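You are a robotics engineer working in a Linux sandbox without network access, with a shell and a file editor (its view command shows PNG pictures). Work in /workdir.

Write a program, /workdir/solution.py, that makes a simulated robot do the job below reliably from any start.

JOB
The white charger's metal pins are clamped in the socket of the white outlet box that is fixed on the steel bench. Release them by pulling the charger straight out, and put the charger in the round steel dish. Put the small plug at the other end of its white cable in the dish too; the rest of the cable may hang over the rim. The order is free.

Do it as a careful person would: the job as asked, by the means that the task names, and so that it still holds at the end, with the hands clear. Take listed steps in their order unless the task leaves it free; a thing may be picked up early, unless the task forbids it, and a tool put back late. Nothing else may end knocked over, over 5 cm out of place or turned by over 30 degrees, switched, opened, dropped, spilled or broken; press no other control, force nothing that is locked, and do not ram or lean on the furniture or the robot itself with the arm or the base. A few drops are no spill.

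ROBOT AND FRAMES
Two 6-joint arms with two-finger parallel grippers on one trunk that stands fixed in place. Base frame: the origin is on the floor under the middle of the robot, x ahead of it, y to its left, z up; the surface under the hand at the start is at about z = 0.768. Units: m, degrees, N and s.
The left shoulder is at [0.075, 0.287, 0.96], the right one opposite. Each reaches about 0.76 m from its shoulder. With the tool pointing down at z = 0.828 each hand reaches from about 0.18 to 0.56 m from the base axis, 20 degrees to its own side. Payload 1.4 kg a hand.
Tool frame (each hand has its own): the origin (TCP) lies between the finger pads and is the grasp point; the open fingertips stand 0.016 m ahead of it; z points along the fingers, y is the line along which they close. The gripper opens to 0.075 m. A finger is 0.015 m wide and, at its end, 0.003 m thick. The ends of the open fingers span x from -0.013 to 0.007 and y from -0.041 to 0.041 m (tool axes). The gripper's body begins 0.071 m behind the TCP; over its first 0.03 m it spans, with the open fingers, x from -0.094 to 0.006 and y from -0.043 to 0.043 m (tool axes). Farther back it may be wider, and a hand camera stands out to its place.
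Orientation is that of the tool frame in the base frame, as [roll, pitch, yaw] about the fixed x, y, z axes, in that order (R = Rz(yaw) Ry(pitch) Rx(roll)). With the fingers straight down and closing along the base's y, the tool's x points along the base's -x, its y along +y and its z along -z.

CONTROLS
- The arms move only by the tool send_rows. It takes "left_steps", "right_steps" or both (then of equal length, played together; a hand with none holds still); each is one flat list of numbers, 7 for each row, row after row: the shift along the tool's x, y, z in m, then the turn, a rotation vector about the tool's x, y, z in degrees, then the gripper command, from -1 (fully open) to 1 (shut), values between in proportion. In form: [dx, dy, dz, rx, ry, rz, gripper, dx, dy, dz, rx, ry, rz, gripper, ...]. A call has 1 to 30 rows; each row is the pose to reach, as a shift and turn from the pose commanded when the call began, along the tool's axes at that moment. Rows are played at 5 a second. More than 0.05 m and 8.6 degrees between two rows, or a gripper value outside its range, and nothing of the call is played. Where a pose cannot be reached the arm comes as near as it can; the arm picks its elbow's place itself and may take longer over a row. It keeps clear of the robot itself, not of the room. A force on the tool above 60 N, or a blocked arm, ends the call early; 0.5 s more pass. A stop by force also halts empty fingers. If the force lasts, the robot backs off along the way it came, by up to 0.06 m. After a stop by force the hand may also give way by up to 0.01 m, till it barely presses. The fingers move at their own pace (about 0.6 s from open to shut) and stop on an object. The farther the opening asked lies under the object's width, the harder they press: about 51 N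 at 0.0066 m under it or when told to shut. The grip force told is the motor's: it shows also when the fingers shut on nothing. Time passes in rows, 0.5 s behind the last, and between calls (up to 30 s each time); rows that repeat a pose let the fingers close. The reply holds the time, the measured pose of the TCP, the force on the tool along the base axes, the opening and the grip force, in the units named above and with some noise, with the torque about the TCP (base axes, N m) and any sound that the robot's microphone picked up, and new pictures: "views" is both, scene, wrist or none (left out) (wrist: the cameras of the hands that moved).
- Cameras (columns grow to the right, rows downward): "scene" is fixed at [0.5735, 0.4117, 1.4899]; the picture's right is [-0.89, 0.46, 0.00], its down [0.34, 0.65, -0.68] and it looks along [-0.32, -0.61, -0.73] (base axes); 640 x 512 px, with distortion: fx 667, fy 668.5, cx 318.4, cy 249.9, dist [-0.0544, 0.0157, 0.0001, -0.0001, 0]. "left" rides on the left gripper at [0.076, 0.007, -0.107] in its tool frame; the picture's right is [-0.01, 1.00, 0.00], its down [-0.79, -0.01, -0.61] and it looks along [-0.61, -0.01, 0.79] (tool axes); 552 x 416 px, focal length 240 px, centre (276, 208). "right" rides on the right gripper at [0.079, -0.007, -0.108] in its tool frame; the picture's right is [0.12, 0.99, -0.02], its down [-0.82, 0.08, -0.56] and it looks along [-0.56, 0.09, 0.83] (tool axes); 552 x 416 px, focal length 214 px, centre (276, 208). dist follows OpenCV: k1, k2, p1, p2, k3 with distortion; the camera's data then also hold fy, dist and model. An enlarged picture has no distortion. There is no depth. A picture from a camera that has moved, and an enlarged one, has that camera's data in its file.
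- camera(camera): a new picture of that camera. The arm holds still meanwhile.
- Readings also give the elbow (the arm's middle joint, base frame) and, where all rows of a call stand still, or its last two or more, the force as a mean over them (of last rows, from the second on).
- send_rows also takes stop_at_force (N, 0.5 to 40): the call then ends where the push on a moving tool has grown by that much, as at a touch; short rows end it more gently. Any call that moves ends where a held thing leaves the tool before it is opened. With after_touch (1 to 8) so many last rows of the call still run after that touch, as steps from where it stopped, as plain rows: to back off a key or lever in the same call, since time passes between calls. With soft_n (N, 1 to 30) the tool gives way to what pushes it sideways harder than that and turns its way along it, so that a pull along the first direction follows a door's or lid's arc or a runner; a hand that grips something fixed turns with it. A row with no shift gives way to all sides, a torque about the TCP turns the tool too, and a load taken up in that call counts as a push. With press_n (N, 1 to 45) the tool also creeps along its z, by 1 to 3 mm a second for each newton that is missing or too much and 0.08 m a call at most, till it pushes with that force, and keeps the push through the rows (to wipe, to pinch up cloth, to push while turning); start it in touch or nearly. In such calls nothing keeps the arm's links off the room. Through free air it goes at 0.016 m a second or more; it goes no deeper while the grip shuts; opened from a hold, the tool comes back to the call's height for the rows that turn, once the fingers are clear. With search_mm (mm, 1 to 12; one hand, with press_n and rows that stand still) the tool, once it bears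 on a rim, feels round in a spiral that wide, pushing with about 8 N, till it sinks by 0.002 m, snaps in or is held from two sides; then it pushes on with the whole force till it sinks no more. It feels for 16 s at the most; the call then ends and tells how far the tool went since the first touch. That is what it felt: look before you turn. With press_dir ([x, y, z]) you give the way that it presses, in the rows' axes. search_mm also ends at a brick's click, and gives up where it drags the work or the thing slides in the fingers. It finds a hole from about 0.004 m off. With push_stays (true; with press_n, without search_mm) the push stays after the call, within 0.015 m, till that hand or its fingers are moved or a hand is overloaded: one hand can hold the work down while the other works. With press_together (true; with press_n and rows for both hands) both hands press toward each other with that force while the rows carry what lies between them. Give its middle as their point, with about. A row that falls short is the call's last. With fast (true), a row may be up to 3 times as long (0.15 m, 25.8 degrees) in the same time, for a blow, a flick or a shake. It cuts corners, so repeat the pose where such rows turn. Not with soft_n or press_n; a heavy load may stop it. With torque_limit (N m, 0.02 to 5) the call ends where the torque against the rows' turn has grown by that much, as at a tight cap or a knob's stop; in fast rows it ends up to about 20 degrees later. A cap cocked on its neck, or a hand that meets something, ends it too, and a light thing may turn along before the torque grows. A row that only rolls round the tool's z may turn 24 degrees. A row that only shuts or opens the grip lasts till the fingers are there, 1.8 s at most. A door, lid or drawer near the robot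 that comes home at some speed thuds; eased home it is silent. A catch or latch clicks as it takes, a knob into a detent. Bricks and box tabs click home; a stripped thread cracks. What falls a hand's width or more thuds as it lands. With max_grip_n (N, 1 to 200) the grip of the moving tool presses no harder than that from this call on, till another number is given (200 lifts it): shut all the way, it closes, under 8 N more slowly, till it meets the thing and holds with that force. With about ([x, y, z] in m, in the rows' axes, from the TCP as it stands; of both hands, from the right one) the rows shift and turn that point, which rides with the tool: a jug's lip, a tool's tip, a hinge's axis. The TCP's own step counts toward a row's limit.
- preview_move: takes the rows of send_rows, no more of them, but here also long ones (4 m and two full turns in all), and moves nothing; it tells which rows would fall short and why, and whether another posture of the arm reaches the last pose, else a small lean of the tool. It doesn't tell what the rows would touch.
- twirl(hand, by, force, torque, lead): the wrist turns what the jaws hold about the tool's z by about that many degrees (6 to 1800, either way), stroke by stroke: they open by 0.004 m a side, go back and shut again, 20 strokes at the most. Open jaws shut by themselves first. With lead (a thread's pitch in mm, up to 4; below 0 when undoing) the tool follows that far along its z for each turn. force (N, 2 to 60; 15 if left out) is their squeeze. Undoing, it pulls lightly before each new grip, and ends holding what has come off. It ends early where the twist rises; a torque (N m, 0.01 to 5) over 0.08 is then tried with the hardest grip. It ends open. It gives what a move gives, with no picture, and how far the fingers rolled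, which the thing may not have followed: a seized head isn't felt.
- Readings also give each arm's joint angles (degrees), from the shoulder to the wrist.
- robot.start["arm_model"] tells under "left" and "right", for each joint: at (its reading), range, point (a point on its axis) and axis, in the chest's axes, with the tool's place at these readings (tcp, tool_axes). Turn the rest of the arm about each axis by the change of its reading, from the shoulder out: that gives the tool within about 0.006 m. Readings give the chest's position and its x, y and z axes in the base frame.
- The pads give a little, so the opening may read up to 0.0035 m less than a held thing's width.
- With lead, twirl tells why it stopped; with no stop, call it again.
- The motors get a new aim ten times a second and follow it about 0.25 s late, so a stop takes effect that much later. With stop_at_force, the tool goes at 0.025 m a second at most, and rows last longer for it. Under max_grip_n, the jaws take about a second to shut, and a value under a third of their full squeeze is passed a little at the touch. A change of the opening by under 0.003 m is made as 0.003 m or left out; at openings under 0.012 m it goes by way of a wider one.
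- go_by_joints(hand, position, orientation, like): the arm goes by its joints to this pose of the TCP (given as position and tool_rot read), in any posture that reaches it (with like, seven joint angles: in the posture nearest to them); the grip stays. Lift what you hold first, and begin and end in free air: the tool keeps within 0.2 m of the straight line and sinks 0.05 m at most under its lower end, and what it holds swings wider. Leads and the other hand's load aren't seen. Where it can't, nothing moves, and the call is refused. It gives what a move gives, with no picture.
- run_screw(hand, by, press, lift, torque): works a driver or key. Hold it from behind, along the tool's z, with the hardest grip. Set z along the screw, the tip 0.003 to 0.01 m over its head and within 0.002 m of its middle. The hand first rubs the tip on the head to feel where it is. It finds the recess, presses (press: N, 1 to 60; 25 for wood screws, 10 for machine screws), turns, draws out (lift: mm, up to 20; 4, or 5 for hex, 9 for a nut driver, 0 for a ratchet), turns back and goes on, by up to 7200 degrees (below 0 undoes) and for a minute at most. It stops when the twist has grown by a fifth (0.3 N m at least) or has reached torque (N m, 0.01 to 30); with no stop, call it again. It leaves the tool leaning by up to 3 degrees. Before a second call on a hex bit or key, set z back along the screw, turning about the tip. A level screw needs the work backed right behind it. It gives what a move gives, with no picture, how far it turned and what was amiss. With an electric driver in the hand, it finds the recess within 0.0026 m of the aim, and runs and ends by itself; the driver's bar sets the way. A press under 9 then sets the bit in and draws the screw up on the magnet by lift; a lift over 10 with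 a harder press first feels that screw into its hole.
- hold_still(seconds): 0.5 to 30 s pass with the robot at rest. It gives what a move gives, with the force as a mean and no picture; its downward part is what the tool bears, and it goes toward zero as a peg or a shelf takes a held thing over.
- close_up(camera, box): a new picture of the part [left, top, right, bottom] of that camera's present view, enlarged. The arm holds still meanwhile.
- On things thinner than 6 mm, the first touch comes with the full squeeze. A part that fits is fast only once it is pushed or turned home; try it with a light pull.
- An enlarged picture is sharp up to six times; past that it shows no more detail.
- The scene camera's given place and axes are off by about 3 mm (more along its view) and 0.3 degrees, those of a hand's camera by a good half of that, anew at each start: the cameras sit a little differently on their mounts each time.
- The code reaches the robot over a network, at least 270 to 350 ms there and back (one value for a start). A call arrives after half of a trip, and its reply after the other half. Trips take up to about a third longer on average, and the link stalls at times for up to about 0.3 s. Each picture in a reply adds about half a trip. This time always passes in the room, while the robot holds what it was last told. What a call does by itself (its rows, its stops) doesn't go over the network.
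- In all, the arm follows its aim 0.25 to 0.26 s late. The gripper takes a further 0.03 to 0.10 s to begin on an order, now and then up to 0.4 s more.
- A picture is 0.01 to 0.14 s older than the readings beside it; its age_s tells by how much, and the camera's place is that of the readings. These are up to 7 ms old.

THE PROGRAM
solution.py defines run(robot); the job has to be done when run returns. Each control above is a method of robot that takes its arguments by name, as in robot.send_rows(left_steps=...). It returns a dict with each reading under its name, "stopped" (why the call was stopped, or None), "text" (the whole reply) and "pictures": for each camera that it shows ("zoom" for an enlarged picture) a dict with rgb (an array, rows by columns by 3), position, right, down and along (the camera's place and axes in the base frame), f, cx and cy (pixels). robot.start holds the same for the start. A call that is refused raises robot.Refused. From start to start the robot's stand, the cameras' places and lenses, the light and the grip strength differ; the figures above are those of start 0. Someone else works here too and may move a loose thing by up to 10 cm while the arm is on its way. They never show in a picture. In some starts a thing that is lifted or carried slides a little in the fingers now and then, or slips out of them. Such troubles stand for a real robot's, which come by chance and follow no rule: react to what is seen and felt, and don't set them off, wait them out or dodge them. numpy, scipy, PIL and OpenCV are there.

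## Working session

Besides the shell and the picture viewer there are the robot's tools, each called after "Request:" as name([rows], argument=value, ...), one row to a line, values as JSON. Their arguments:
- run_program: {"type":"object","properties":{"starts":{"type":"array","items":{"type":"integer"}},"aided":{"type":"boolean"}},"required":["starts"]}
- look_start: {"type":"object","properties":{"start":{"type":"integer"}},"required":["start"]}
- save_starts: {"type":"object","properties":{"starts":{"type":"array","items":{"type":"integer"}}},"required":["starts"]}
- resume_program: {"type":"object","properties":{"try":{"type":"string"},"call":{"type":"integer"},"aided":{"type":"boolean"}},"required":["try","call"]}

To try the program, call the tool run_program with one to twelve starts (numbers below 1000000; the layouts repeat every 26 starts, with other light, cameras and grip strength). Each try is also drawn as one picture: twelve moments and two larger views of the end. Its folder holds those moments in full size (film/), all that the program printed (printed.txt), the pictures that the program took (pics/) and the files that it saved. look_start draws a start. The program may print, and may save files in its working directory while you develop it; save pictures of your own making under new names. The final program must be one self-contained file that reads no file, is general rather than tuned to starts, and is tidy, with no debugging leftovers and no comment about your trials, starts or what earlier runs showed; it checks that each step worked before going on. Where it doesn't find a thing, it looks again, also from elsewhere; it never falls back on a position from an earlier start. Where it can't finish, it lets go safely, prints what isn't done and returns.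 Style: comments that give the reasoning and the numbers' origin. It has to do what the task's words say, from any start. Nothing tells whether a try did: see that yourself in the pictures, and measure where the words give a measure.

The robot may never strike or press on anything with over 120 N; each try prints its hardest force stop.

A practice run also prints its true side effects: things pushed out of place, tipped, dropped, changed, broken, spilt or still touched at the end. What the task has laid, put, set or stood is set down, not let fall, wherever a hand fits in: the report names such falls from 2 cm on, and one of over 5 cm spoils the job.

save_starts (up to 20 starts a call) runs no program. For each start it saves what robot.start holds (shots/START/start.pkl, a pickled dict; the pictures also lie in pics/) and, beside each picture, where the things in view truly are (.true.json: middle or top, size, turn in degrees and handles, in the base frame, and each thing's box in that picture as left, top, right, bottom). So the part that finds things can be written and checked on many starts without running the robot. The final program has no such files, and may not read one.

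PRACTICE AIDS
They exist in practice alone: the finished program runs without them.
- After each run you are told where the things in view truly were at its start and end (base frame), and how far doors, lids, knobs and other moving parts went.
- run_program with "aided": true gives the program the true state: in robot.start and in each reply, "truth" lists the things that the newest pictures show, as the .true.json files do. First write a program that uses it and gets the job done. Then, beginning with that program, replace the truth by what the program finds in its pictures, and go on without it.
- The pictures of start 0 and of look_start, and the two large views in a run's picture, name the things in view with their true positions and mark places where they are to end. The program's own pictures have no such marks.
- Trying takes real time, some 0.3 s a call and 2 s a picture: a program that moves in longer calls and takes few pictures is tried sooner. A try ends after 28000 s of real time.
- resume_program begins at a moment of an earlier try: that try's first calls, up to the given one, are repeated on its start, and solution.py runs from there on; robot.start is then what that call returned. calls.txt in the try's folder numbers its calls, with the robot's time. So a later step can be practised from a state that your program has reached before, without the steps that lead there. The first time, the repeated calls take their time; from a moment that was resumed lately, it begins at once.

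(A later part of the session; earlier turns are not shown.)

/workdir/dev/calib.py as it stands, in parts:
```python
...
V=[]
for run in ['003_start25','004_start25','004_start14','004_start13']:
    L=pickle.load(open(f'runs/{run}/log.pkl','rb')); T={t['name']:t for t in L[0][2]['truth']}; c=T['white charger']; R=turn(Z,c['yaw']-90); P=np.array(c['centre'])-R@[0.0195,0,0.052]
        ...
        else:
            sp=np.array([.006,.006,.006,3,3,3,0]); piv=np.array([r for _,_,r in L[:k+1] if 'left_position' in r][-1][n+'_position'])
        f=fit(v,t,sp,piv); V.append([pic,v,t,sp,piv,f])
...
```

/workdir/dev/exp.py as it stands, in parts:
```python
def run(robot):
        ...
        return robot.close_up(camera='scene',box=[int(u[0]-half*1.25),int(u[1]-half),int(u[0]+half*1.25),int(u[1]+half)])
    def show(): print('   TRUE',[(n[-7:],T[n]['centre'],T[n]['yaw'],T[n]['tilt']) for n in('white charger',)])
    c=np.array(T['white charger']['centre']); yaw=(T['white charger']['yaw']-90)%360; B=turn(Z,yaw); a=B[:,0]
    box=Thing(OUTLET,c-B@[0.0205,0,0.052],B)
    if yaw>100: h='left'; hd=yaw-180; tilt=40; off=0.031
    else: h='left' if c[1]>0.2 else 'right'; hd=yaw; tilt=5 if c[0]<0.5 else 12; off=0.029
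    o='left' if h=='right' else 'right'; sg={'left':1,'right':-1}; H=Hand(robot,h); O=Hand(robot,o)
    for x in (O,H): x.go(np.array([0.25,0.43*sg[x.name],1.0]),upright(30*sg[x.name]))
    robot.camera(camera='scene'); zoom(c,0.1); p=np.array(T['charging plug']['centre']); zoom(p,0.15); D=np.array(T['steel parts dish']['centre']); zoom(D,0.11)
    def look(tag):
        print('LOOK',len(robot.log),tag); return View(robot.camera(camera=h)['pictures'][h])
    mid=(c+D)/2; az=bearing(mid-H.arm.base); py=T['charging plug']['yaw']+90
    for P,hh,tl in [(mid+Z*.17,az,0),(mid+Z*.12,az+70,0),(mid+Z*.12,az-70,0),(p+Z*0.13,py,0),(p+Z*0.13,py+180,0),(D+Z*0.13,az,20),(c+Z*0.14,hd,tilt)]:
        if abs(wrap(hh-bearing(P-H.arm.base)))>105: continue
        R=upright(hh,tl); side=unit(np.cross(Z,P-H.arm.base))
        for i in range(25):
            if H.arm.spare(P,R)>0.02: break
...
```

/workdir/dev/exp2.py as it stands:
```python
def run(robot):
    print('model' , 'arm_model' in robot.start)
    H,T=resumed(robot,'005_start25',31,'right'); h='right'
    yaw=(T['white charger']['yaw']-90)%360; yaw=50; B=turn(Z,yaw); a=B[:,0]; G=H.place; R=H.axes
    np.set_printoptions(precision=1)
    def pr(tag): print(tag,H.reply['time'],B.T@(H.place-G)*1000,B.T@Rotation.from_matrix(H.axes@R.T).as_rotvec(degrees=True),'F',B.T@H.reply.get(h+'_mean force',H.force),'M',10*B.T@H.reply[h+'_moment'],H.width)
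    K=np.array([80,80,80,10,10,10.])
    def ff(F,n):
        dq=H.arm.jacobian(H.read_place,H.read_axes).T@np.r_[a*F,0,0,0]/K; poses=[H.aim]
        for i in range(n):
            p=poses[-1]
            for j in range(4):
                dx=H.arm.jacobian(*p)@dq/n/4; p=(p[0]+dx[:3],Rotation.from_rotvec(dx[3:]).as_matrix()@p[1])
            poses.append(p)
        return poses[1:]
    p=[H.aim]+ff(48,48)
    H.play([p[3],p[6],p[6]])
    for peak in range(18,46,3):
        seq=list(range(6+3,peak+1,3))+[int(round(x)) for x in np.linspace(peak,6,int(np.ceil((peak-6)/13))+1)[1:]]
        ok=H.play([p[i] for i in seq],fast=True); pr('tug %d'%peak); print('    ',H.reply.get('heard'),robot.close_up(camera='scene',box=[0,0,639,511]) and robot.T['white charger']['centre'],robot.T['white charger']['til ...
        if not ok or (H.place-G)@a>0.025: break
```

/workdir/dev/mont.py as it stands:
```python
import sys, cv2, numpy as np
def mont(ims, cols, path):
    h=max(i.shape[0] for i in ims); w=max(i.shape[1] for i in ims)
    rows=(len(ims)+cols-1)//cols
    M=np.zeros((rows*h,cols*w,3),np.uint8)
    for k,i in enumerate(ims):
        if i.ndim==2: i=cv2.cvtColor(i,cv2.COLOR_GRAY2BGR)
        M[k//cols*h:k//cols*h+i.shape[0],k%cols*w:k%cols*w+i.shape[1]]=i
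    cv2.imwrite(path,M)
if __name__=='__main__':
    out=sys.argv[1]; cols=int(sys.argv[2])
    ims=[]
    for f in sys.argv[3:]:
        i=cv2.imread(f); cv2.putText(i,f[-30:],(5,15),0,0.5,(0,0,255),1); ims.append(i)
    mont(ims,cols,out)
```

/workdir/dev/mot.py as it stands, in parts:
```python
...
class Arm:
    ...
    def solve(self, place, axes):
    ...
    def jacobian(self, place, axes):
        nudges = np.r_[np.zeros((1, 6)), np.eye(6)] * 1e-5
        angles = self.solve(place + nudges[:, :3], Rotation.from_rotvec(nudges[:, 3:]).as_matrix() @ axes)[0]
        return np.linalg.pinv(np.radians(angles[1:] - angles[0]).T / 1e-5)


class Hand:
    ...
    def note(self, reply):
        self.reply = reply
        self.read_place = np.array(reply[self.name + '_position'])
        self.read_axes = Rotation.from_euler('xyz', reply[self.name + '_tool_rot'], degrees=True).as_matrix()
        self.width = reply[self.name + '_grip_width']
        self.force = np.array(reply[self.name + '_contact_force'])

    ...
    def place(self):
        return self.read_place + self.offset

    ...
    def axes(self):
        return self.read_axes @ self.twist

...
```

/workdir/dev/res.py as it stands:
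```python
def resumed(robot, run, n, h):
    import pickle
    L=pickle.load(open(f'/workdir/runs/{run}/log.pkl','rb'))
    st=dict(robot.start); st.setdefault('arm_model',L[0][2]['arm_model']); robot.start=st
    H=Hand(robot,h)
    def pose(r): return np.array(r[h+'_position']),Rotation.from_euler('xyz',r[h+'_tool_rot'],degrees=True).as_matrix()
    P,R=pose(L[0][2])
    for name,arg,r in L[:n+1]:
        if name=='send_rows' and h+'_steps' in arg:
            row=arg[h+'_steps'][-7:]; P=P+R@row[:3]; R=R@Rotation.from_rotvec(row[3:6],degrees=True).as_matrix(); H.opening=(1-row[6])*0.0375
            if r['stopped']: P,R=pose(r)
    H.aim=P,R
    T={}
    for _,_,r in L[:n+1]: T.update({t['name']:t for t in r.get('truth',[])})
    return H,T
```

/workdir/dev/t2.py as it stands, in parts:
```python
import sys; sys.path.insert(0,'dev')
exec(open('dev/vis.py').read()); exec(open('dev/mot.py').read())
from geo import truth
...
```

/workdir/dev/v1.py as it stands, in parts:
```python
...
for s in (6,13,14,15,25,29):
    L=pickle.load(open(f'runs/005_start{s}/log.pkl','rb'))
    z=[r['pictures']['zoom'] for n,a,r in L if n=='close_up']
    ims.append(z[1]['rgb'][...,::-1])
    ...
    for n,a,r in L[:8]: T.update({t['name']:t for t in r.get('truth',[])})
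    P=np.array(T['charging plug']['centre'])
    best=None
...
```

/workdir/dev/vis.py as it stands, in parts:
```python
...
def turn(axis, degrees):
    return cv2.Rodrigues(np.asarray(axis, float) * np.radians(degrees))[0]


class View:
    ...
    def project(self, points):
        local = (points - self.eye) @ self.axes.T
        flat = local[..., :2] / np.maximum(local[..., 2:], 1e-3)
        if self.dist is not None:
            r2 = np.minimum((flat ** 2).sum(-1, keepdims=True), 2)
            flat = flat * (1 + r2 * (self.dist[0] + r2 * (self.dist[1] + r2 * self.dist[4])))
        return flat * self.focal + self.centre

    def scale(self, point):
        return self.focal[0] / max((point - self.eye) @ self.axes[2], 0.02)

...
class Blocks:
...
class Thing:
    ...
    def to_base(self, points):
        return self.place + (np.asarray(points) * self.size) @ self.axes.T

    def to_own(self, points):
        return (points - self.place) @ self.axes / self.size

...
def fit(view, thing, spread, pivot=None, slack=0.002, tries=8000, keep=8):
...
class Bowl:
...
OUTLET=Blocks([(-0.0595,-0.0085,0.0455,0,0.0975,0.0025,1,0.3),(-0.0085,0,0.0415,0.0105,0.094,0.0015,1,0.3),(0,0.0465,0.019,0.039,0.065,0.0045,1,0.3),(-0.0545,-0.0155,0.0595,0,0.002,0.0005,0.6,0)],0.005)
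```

View /workdir/dev/m0.png

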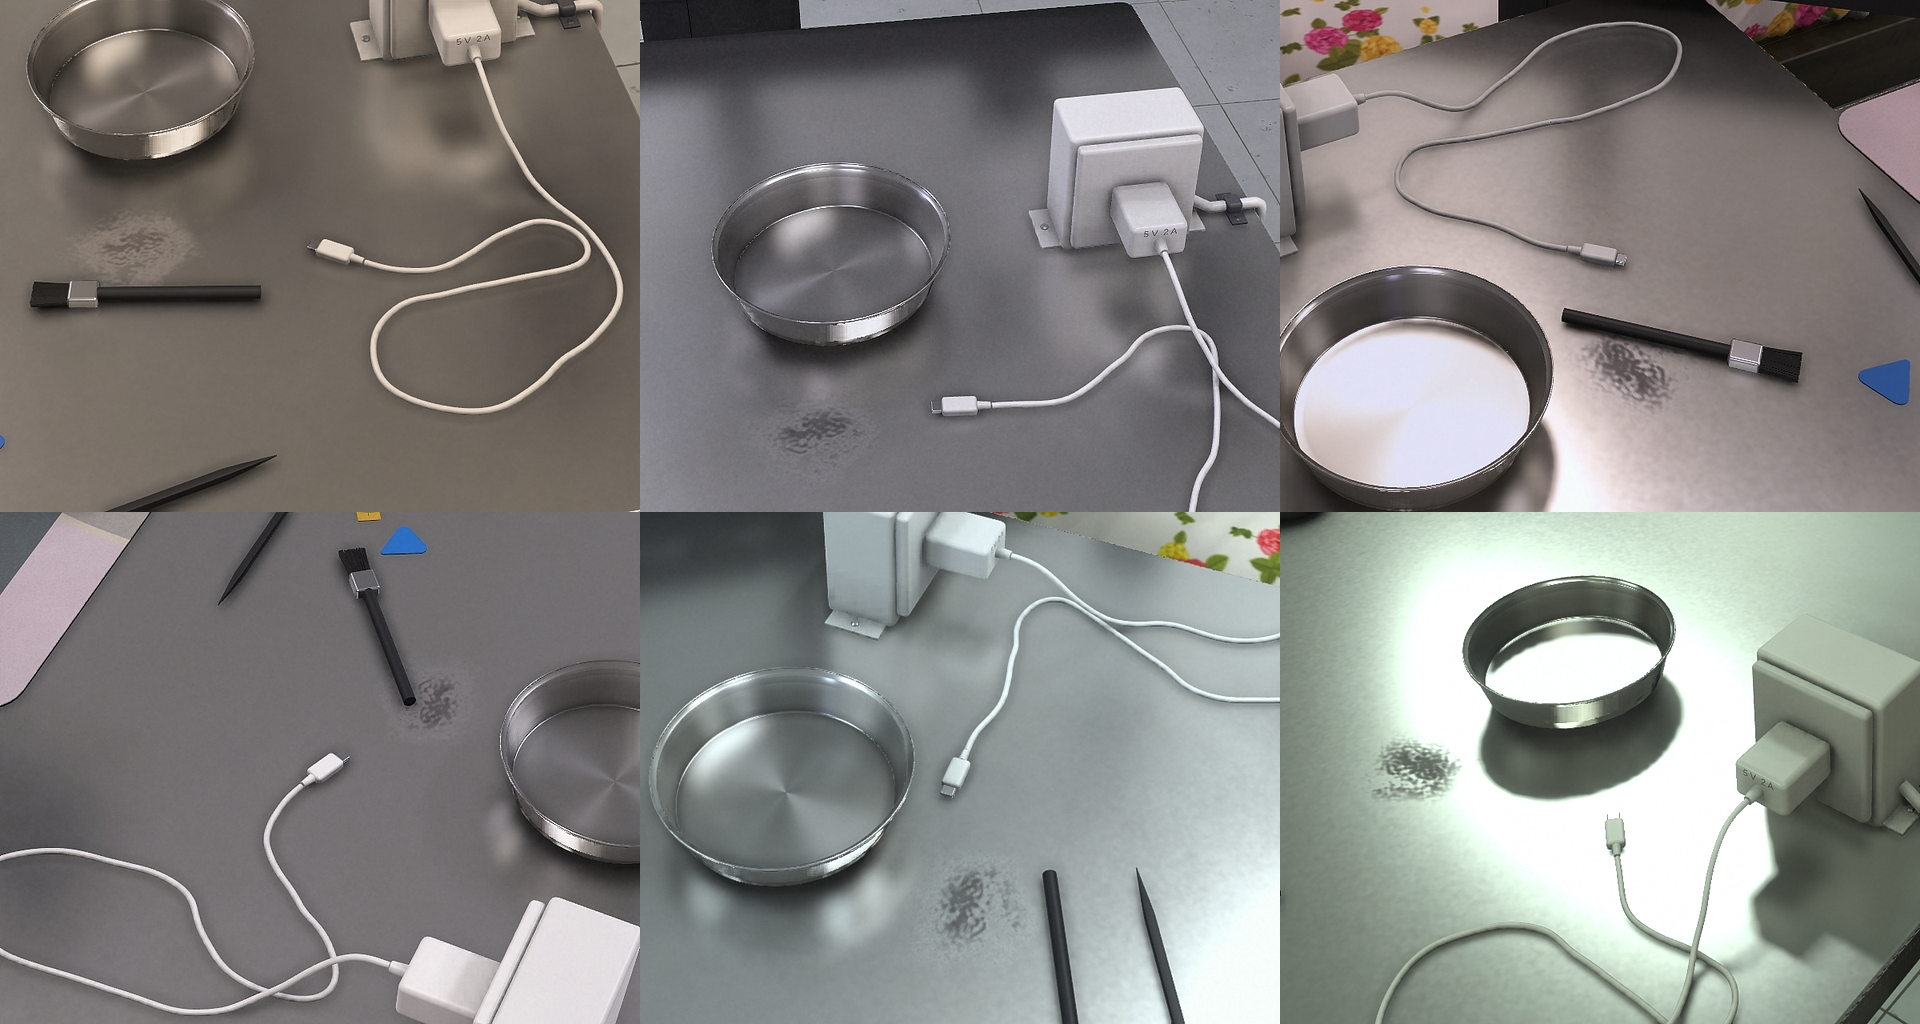

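View /workdir/dev/m1.png

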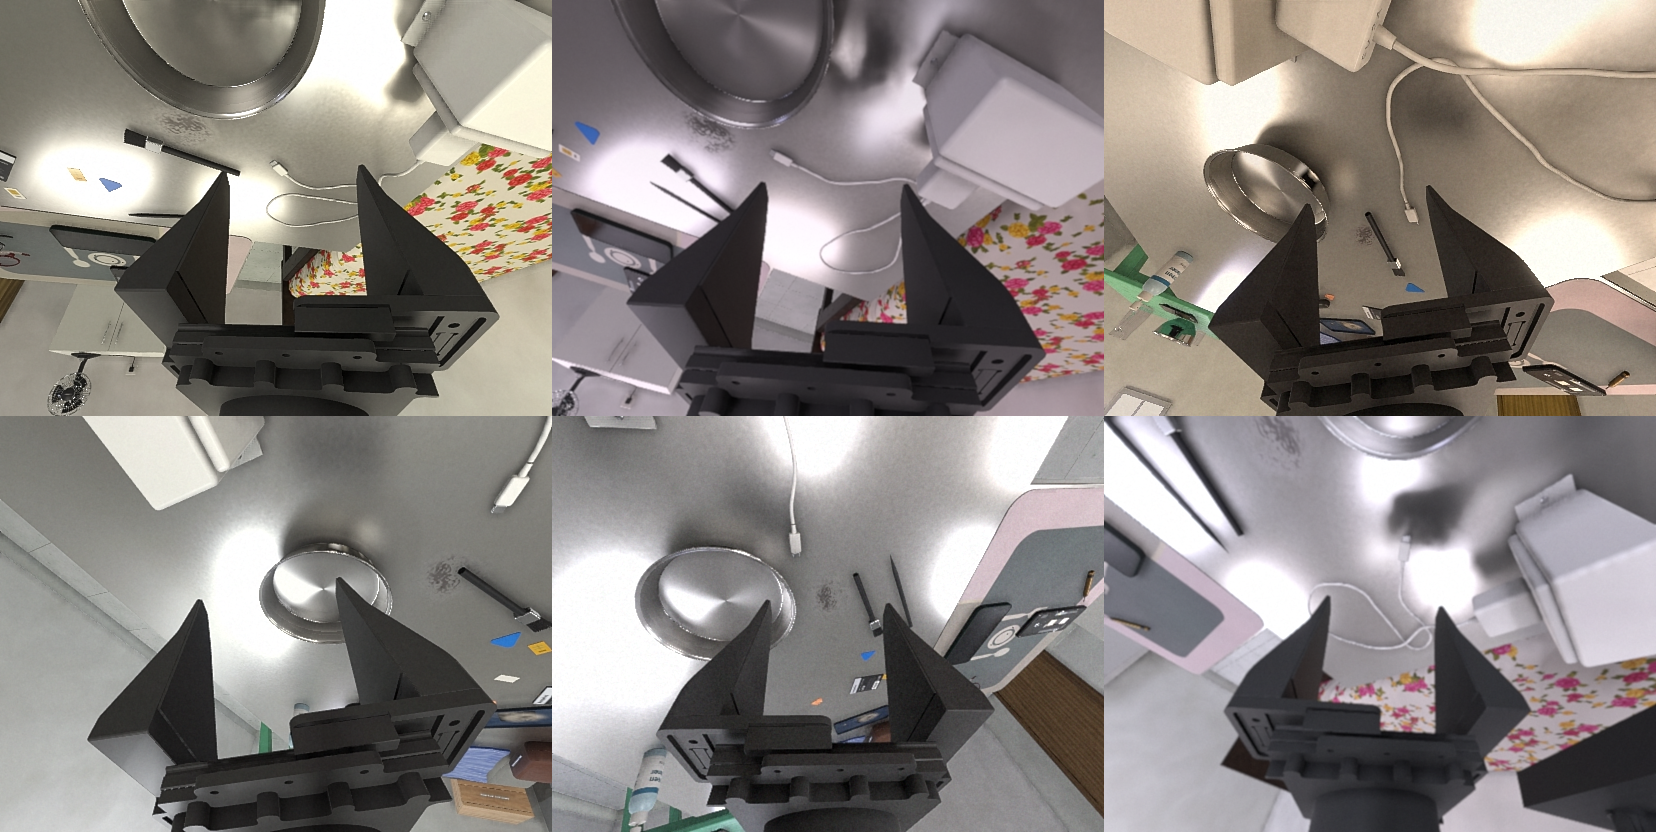

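```bash
cd /workdir; cat > dev/t3.py <<'EOF'
import sys; sys.path.insert(0,'dev')
exec(open('dev/vis.py').read()); exec(open('dev/mot.py').read())
import pickle
from mont import mont
np.set_printoptions(precision=1,suppress=True,linewidth=200)
class Both:
    def __init__(s,ts): s.ts=ts
    def edges(s,eye):
        class V: pass
        v=V(); v.eye=eye
        return [np.concatenate(x) for x in zip(*[t.edges(v) for t in s.ts])]
res={}
for s in map(int,sys.argv[1:]):
    L=pickle.load(open(f'runs/005_start{s}/log.pkl','rb')); T={}
    for n,a,r in L[:8]: T.update({t['name']:t for t in r.get('truth',[])})
    c=np.array(T['white charger']['centre']); B=turn(Z,T['white charger']['yaw']-90); box=Thing(OUTLET,c-B@[0.0205,0,0.052],B)
    d=T['steel parts dish']; sz=d['size']; k=max(sz)/2/0.074
    dish=Thing(Bowl(min(sz)/k),[*d['centre'][:2],box.place[2]],np.eye(3),k)
    both=Thing(Both([box,dish]),[0,0,0],np.eye(3)); ims=[]
    for i,(n,a,r) in enumerate(L):
        if 'time' in r and 'left_position' in r: last=r
        if n=='camera' and a['camera']!='scene':
            h=a['camera']; A=Arm(L[0][2],h); v=View(r['pictures'][h]); v.clear[260:]=0
            P=np.array(last[h+'_position']); R=Rotation.from_euler('xyz',last[h+'_tool_rot'],degrees=True).as_matrix()
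            f=fit(v,both,np.array([.007,.007,.007,3,3,3,0]),P,tries=30000,keep=30)
            Pt,Rt=f.to_own(P),f.axes.T@R; e=np.r_[Pt-P,Rotation.from_matrix(Rt@R.T).as_rotvec()]
            q=A.solve(P,R)[0]
            print(s,i,round(f.score,2),'q',q.round(),'dp',e[:3]*1000,'tool',np.degrees(R.T@e[3:]),'dq',A.solve(Pt,Rt)[0]-q)
            res.setdefault(s,[]).append((f.score,P,R,e,A.jacobian(P,R)))
            im=r['pictures'][h]['rgb'][...,::-1].copy()
            for u in v.project(f.edges(v)[0]): cv2.circle(im,tuple(np.clip(u,-9,999).astype(int)),1,(0,0,255),-1)
            ims.append(im)
    mont(ims,4,f'dev/b{s}.png')
    pickle.dump(res[s],open(f'dev/b{s}.pkl','wb'))
EOF
export OMP_NUM_THREADS=1; (python3 dev/t3.py 25 29 14 > /tmp/a.txt &  python3 dev/t3.py 6 13 15 > /tmp/b.txt; wait); cat /tmp/a.txt /tmp/b.txt
```

```text
25 8 0.46 q [37. 39. 39. 92.  0.  0.] dp [ 1.4 10.  -3.6] tool [ 0.6 -1.6  4.2] dq [ 0.8 -0.2  1.1 -2.6 -0.8 -4.9]
25 10 0.42 q [42. 42. 46. 92.  0. 65.] dp [-6.3  4.8 -4.6] tool [ 2.  -0.6  4.1] dq [ 0.9 -2.2  4.6 -4.5 -0.4 -5.1]
25 12 0.42 q [ 32.  43.  46.  92.   0. -64.] dp [ 3.3  1.  -0.6] tool [-3.9 -0.8  4.7] dq [-0.6 -4.5  7.7 -7.   0.9 -4.1]
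25 14 0.28 q [ 30.  49.  38.  81.   1. -67.] dp [0.3 1.3 1.9] tool [-2.8 -0.1  2. ] dq [-0.3 -3.6  6.7 -5.6  1.1 -1.7]
25 16 0.47 q [24. 34. 62. 66.  4. 12.] dp [-1.6  7.7  1. ] tool [ 1.3 -2.4  4.1] dq [ 0.9 -2.1  3.4 -4.  -1.2 -5.1]
25 18 0.45 q [51. 42. 36. 95.  0. -0.] dp [-1.8 10.  -2. ] tool [-0.1 -1.6  3.9] dq [ 0.6 -0.3  0.9 -2.2 -0.  -4.5]
25 19 0.46 q [51. 42. 36. 95.  0. -0.] dp [-2.   9.8 -2. ] tool [-0.1 -1.7  3.9] dq [ 0.6 -0.5  1.3 -2.5 -0.  -4.5]
25 22 0.48 q [50. 55. 28. 93.  0.  4.] dp [-3.1 10.9 -6.8] tool [ 0.6 -1.3  4. ] dq [ 0.9  0.1  1.3 -2.7 -0.6 -4.9]
25 26 0.42 q [50. 50. 44. 82.  0.  4.] dp [-5.7 10.8 -4.5] tool [ 0.  -0.3  3.3] dq [ 1.   1.3 -1.3 -0.2 -0.1 -4.3]
25 30 0.46 q [50. 48. 57. 71.  0.  4.] dp [-2.8  8.  -4.6] tool [-0.2 -1.7  3.3] dq [ 0.5 -0.4  1.7 -3.   0.2 -3.9]
25 45 0.48 q [50. 47. 57. 70.  2.  4.] dp [-2.7  7.6 -3.9] tool [-0.2 -1.6  3.1] dq [ 0.5 -0.4  1.6 -2.8  0.2 -3.6]
29 8 0.42 q [27. 42. 35. 93.  0.  0.] dp [ 1.   1.2 -1.1] tool [0.9 1.2 1.4] dq [ 0.3  2.4 -3.8  2.6 -0.9 -1.7]
29 10 0.44 q [32. 45. 43. 92.  0. 65.] dp [-1.9 -1.5  0.3] tool [-0.7  1.2  1.4] dq [ 0.2  1.1 -1.7  1.8 -0.8 -1.6]
29 12 0.39 q [ 22.  46.  43.  92.   0. -64.] dp [-0.3 -4.6  1.3] tool [-1.1  0.3  1.9] dq [-0.9 -2.1  3.4 -2.1  0.7 -1. ]
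29 14 0.5 q [36. 52. 37. 78. -1. 54.] dp [-2.2 -1.2 -3. ] tool [-0.7  2.4  0.7] dq [ 0.5  2.4 -3.7  3.3 -1.6 -1.2]
29 16 0.49 q [14. 38. 57. 66.  4. 13.] dp [-1.4  2.1  0.1] tool [0.7 1.2 1.3] dq [ 0.5  0.9 -1.7  1.8 -1.  -1.7]
29 18 0.38 q [41. 43. 37. 93.  0.  3.] dp [ 0.7 -1.2  0.8] tool [0.4 1.6 1.2] dq [-0.1  2.4 -4.3  3.5 -0.5 -1.1]
29 19 0.39 q [41. 43. 37. 93.  0.  3.] dp [ 0.8 -1.5  0.8] tool [0.3 1.5 1.2] dq [-0.2  2.3 -4.1  3.3 -0.4 -1. ]
29 22 0.43 q [41. 53. 34. 86.  1.  4.] dp [ 1.1 -2.7 -2.5] tool [1.  0.9 1.5] dq [-0.1  1.1 -1.4  1.2 -1.  -1.4]
29 25 0.4 q [41. 50. 47. 77.  1.  3.] dp [ 0.8 -2.6 -2.3] tool [0.1 1.6 1.1] dq [-0.3  1.8 -2.6  2.4 -0.1 -0.7]
29 30 0.41 q [41. 50. 56. 68.  1.  4.] dp [ 0.2 -4.1 -1.1] tool [-0.5  1.4  0.9] dq [-0.6  1.  -1.4  1.9  0.5 -0.2]
29 44 0.39 q [41. 50. 56. 68.  1.  4.] dp [ 0.5 -4.6 -1. ] tool [-0.5  1.3  0.9] dq [-0.7  0.9 -1.3  1.8  0.5 -0.2]
14 8 0.57 q [-39.  43.  36.  63.  -0.  -0.] dp [ 0.   3.8 -4.6] tool [-3.5  2.3  0.1] dq [-0.8  2.5 -4.3  4.1  4.   0.6]
14 10 0.43 q [-35.  51.  34.  70.  -2.  65.] dp [-2.3 -2.  -6.2] tool [-3.7 -2.3  0.3] dq [-1.5  3.4 -6.2  5.2  4.3  1.1]
14 12 0.53 q [-35.  67.   0.  89.  -2.  40.] dp [-4.6  6.7 -7.7] tool [-4.6 -1.1 -0.6] dq [-1.  -3.2  7.4 -2.   4.6  1.5]
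14 14 0.45 q [-43.  39.  58.  48. -22.  65.] dp [  2.1  -0.7 -10.5] tool [-4.1 -2.4 -0.5] dq [-1.1  2.  -3.4  3.9  4.5  0.5]
14 16 0.41 q [-41.  30.  78.  55.  11. 113.] dp [ 0.5 -2.1 -1.5] tool [-0.2 -4.2  0.6] dq [-1.7  2.  -3.5  3.8  4.2  1.5]
14 18 0.46 q [-37.  61.   4.  91.  12. 104.] dp [-3.7  5.7 -2.9] tool [-0.9 -3.3 -1.1] dq [-0.8 -0.4  0.8  1.6  3.3  2.2]
14 19 0.45 q [-37.  61.   4.  91.  12. 104.] dp [-3.3  5.4 -3.1] tool [-1.  -3.4 -1. ] dq [-0.8  1.7 -3.5  3.8  3.3  2.2]
6 8 0.39 q [ 7. 38. 37. 90. -0. -0.] dp [1.7 0.7 1. ] tool [ 0.6 -1.5 -1.3] dq [ 0.4 -1.6  2.5 -2.5 -0.7  0.9]
6 10 0.53 q [12. 44. 39. 94.  0. 65.] dp [ 3.2  4.6 -0.6] tool [ 1.7  0.9 -1. ] dq [ 1.1 -0.5  1.2 -1.8 -1.6 -0. ]
6 12 0.5 q [  8.  54.  23. 101.  -0.   7.] dp [ 1.5  2.6 -0.9] tool [ 1.7 -0.9 -1.1] dq [ 0.9 -1.6  3.  -2.6 -1.6  0.2]
6 14 0.58 q [ 15.  40.  59.  75.  19. -26.] dp [-0.5  0.1 -2.6] tool [ 0.6 -2.5 -1.2] dq [ 0.6 -2.2  3.8 -3.8 -1.7 -0.1]
6 16 0.3 q [ 24.  22.  85.  62.  18. 117.] dp [-2.7  7.3  2.3] tool [ 1.   2.5 -1.8] dq [ 2.  -2.   2.9 -3.7 -2.2 -0.8]
6 18 0.59 q [  3.  59.  15. 101.  15.  55.] dp [ 3.5  2.9 -2. ] tool [ 2.   0.7 -1.3] dq [ 0.9 -2.3  4.8 -4.  -1.8  0.1]
6 20 0.44 q [15. 12. 78. 95.  7. 75.] dp [3.9 2.9 0.9] tool [ 1.8  0.7 -1.4] dq [ 1.  -0.7  0.5 -1.5 -1.1  0.3]
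6 21 0.45 q [15. 12. 78. 95.  7. 75.] dp [4.1 3.  0.9] tool [ 1.7  0.7 -1.4] dq [ 1.  -0.6  0.4 -1.4 -1.1  0.2]
13 8 0.26 q [-12.  41.  34.  82.  -0.   0.] dp [-12.4  13.3  -6.5] tool [ 0.1  6.9 -3.7] dq [ 1.7  5.8 -9.7 10.8 -0.8  2.1]
13 10 0.44 q [-7. 48. 34. 88. -0. 65.] dp [-14.4   5.8  -8.2] tool [-7.8  1.8 -5.6] dq [ 0.2  5.6 -8.6 10.9  1.2  5.4]
13 12 0.17 q [-9. 62.  8. 94. -1. 29.] dp [-5.5  3.3 -6.5] tool [-4.1  5.6  3.7] dq [-0.4  5.2 -7.6  9.3  1.2 -3.4]
13 14 0.16 q [-6. 66. 10. 94. 20. 13.] dp [-24.8   7.3  -5.9] tool [-2.1  4.5 -4.2] dq [ 0.8 -5.1 11.5 -1.4  0.8  5.3]
13 16 0.46 q [  3.  38.  59.  72.  15. 115.] dp [ -8.9   9.1 -11.3] tool [-5.6 -3.9 -3.6] dq [ 0.6  4.6 -6.5  8.7  0.8  4.8]
13 18 0.2 q [-13.  57.  19.  94.   9.  44.] dp [-13.8  12.4  -8.8] tool [-5.1  3.9 -2.9] dq [ 1.   5.7 -9.   9.6  0.7  2.9]
13 20 0.4 q [ 8. 23. 63. 93. 11. 36.] dp [-0.2 -1.9  0.4] tool [-4.9  5.1 -3.7] dq [-0.1  6.8 -8.9  9.3  0.6  5.2]
13 21 0.4 q [ 8. 23. 63. 93. 11. 36.] dp [-0.1 -1.9  0.3] tool [-4.9  5.1 -3.7] dq [-0.1  6.8 -8.9  9.3  0.6  5.2]
15 8 0.58 q [-29.  45.  35.  66.  -0.  -0.] dp [3.2 0.9 1.3] tool [-2.1  0.5  5.8] dq [-0.9  1.7 -3.5  2.2  2.6 -5. ]
15 10 0.43 q [-25.  52.  33.  73.  -1.  65.] dp [-2.9 -0.7 -2.2] tool [-1.5 -1.4  6.2] dq [-1.1  1.8 -3.5  2.5  2.3 -5.2]
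15 12 0.57 q [-25.  65.   5.  89.  -2.  39.] dp [-0.6  3.  -1.8] tool [-1.9 -1.   5.6] dq [-0.8  2.7 -5.4  3.1  2.4 -4.9]
15 14 0.5 q [-29.  40.  59.  62. -16. 118.] dp [-3.8 -2.4 -4.1] tool [ 0.6 -2.7  5.5] dq [-1.2  0.6 -1.3  1.   3.1 -4.5]
15 16 0.26 q [-23.  49.  41.  52.  14.  55.] dp [-4.1  1.7  1.4] tool [-2.5 -1.9  1.9] dq [-1.1  0.2 -1.3  2.3  3.7 -0.8]
15 18 0.18 q [-26.  66.   4.  72.  15.  55.] dp [-4.3  7.8  3.5] tool [-2.1 -2.1  1.5] dq [-0.5 -4.2  7.2 -2.4  3.2 -1. ]
15 19 0.19 q [-26.  66.   4.  72.  15.  55.] dp [-3.9  7.   3.3] tool [-2.2 -2.2  1.7] dq [-0.6 -2.7  4.3 -0.9  3.4 -1.1]
```

```bash
cd /workdir; cat > dev/t4.py <<'EOF'
import sys; sys.path.insert(0,'dev')
exec(open('dev/vis.py').read()); exec(open('dev/mot.py').read())
import pickle
from mont import mont
np.set_printoptions(precision=1,suppress=True,linewidth=200)
PLUG=Blocks([(-0.0103,0.0103,0.0056,0,0.0064,0.0015,1,0.2),(-0.0173,-0.0103,0.0041,0.002,0.0044,0.001,0.7,0),(0.0103,0.0175,0.0024,0.0008,0.0056,0.0023,1,0),(0.015,0.034,0.0017,0.0008,0.0042,0.0016,0.6,0)],0.0012)
ims=[]
for run,k in [('003_start25',1)]+[(f'005_start{s}',1) for s in (6,13,14,15,29)]:
    L=pickle.load(open(f'runs/{run}/log.pkl','rb')); T={}
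    for n,a,r in L[:8]: T.update({t['name']:t for t in r.get('truth',[])})
    p=[r['pictures']['zoom'] for n,a,r in L if n=='close_up'][k]; v=View(p); t=T['charging plug']; print(t['size'])
    B=turn(Z,t['yaw']-90); th=Thing(PLUG,np.array(t['centre'])+B@[-0.005,0,-0.0035],B)
    f=fit(v,th,np.array([.004,.004,.0005,0,0,2,0]),slack=0.001); print(run,f.score,B.T@(f.place-th.place)*1000)
    u=v.project(f.to_base([0.005,0,0])); m=14/v.scale(f.place)*1000*0.8
    M=np.array([[m,0,320-m*u[0]],[0,m,256-m*u[1]]]); im=cv2.warpAffine(p['rgb'][...,::-1].copy(),M,(640,512),flags=cv2.INTER_CUBIC)
    for w in v.project(f.edges(v)[0]): cv2.circle(im,tuple((M@np.r_[w,1]).round().astype(int)),2,(0,0,255),-1)
    ims.append(im)
mont(ims,3,'dev/m0.png')
EOF
OMP_NUM_THREADS=1 python3 dev/t4.py
```

```text
[0.012, 0.006, 0.036]
003_start25 0.46924874462608723 [-1.1  0.9 -0.1]
[0.012, 0.006, 0.036]
005_start6 0.35512029632919734 [10.9  5.3  0. ]
[0.012, 0.006, 0.036]
005_start13 0.49436702594375875 [ 3.9 -1.7 -0.1]
[0.012, 0.006, 0.036]
005_start14 0.35703421870512186 [ 5.4 -0.6  0. ]
[0.012, 0.006, 0.036]
005_start15 0.3839363908666397 [ 1.6 -0.4 -0. ]
[0.012, 0.006, 0.036]
005_start29 0.4310350296211712 [-0.8  6.8  0. ]
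```

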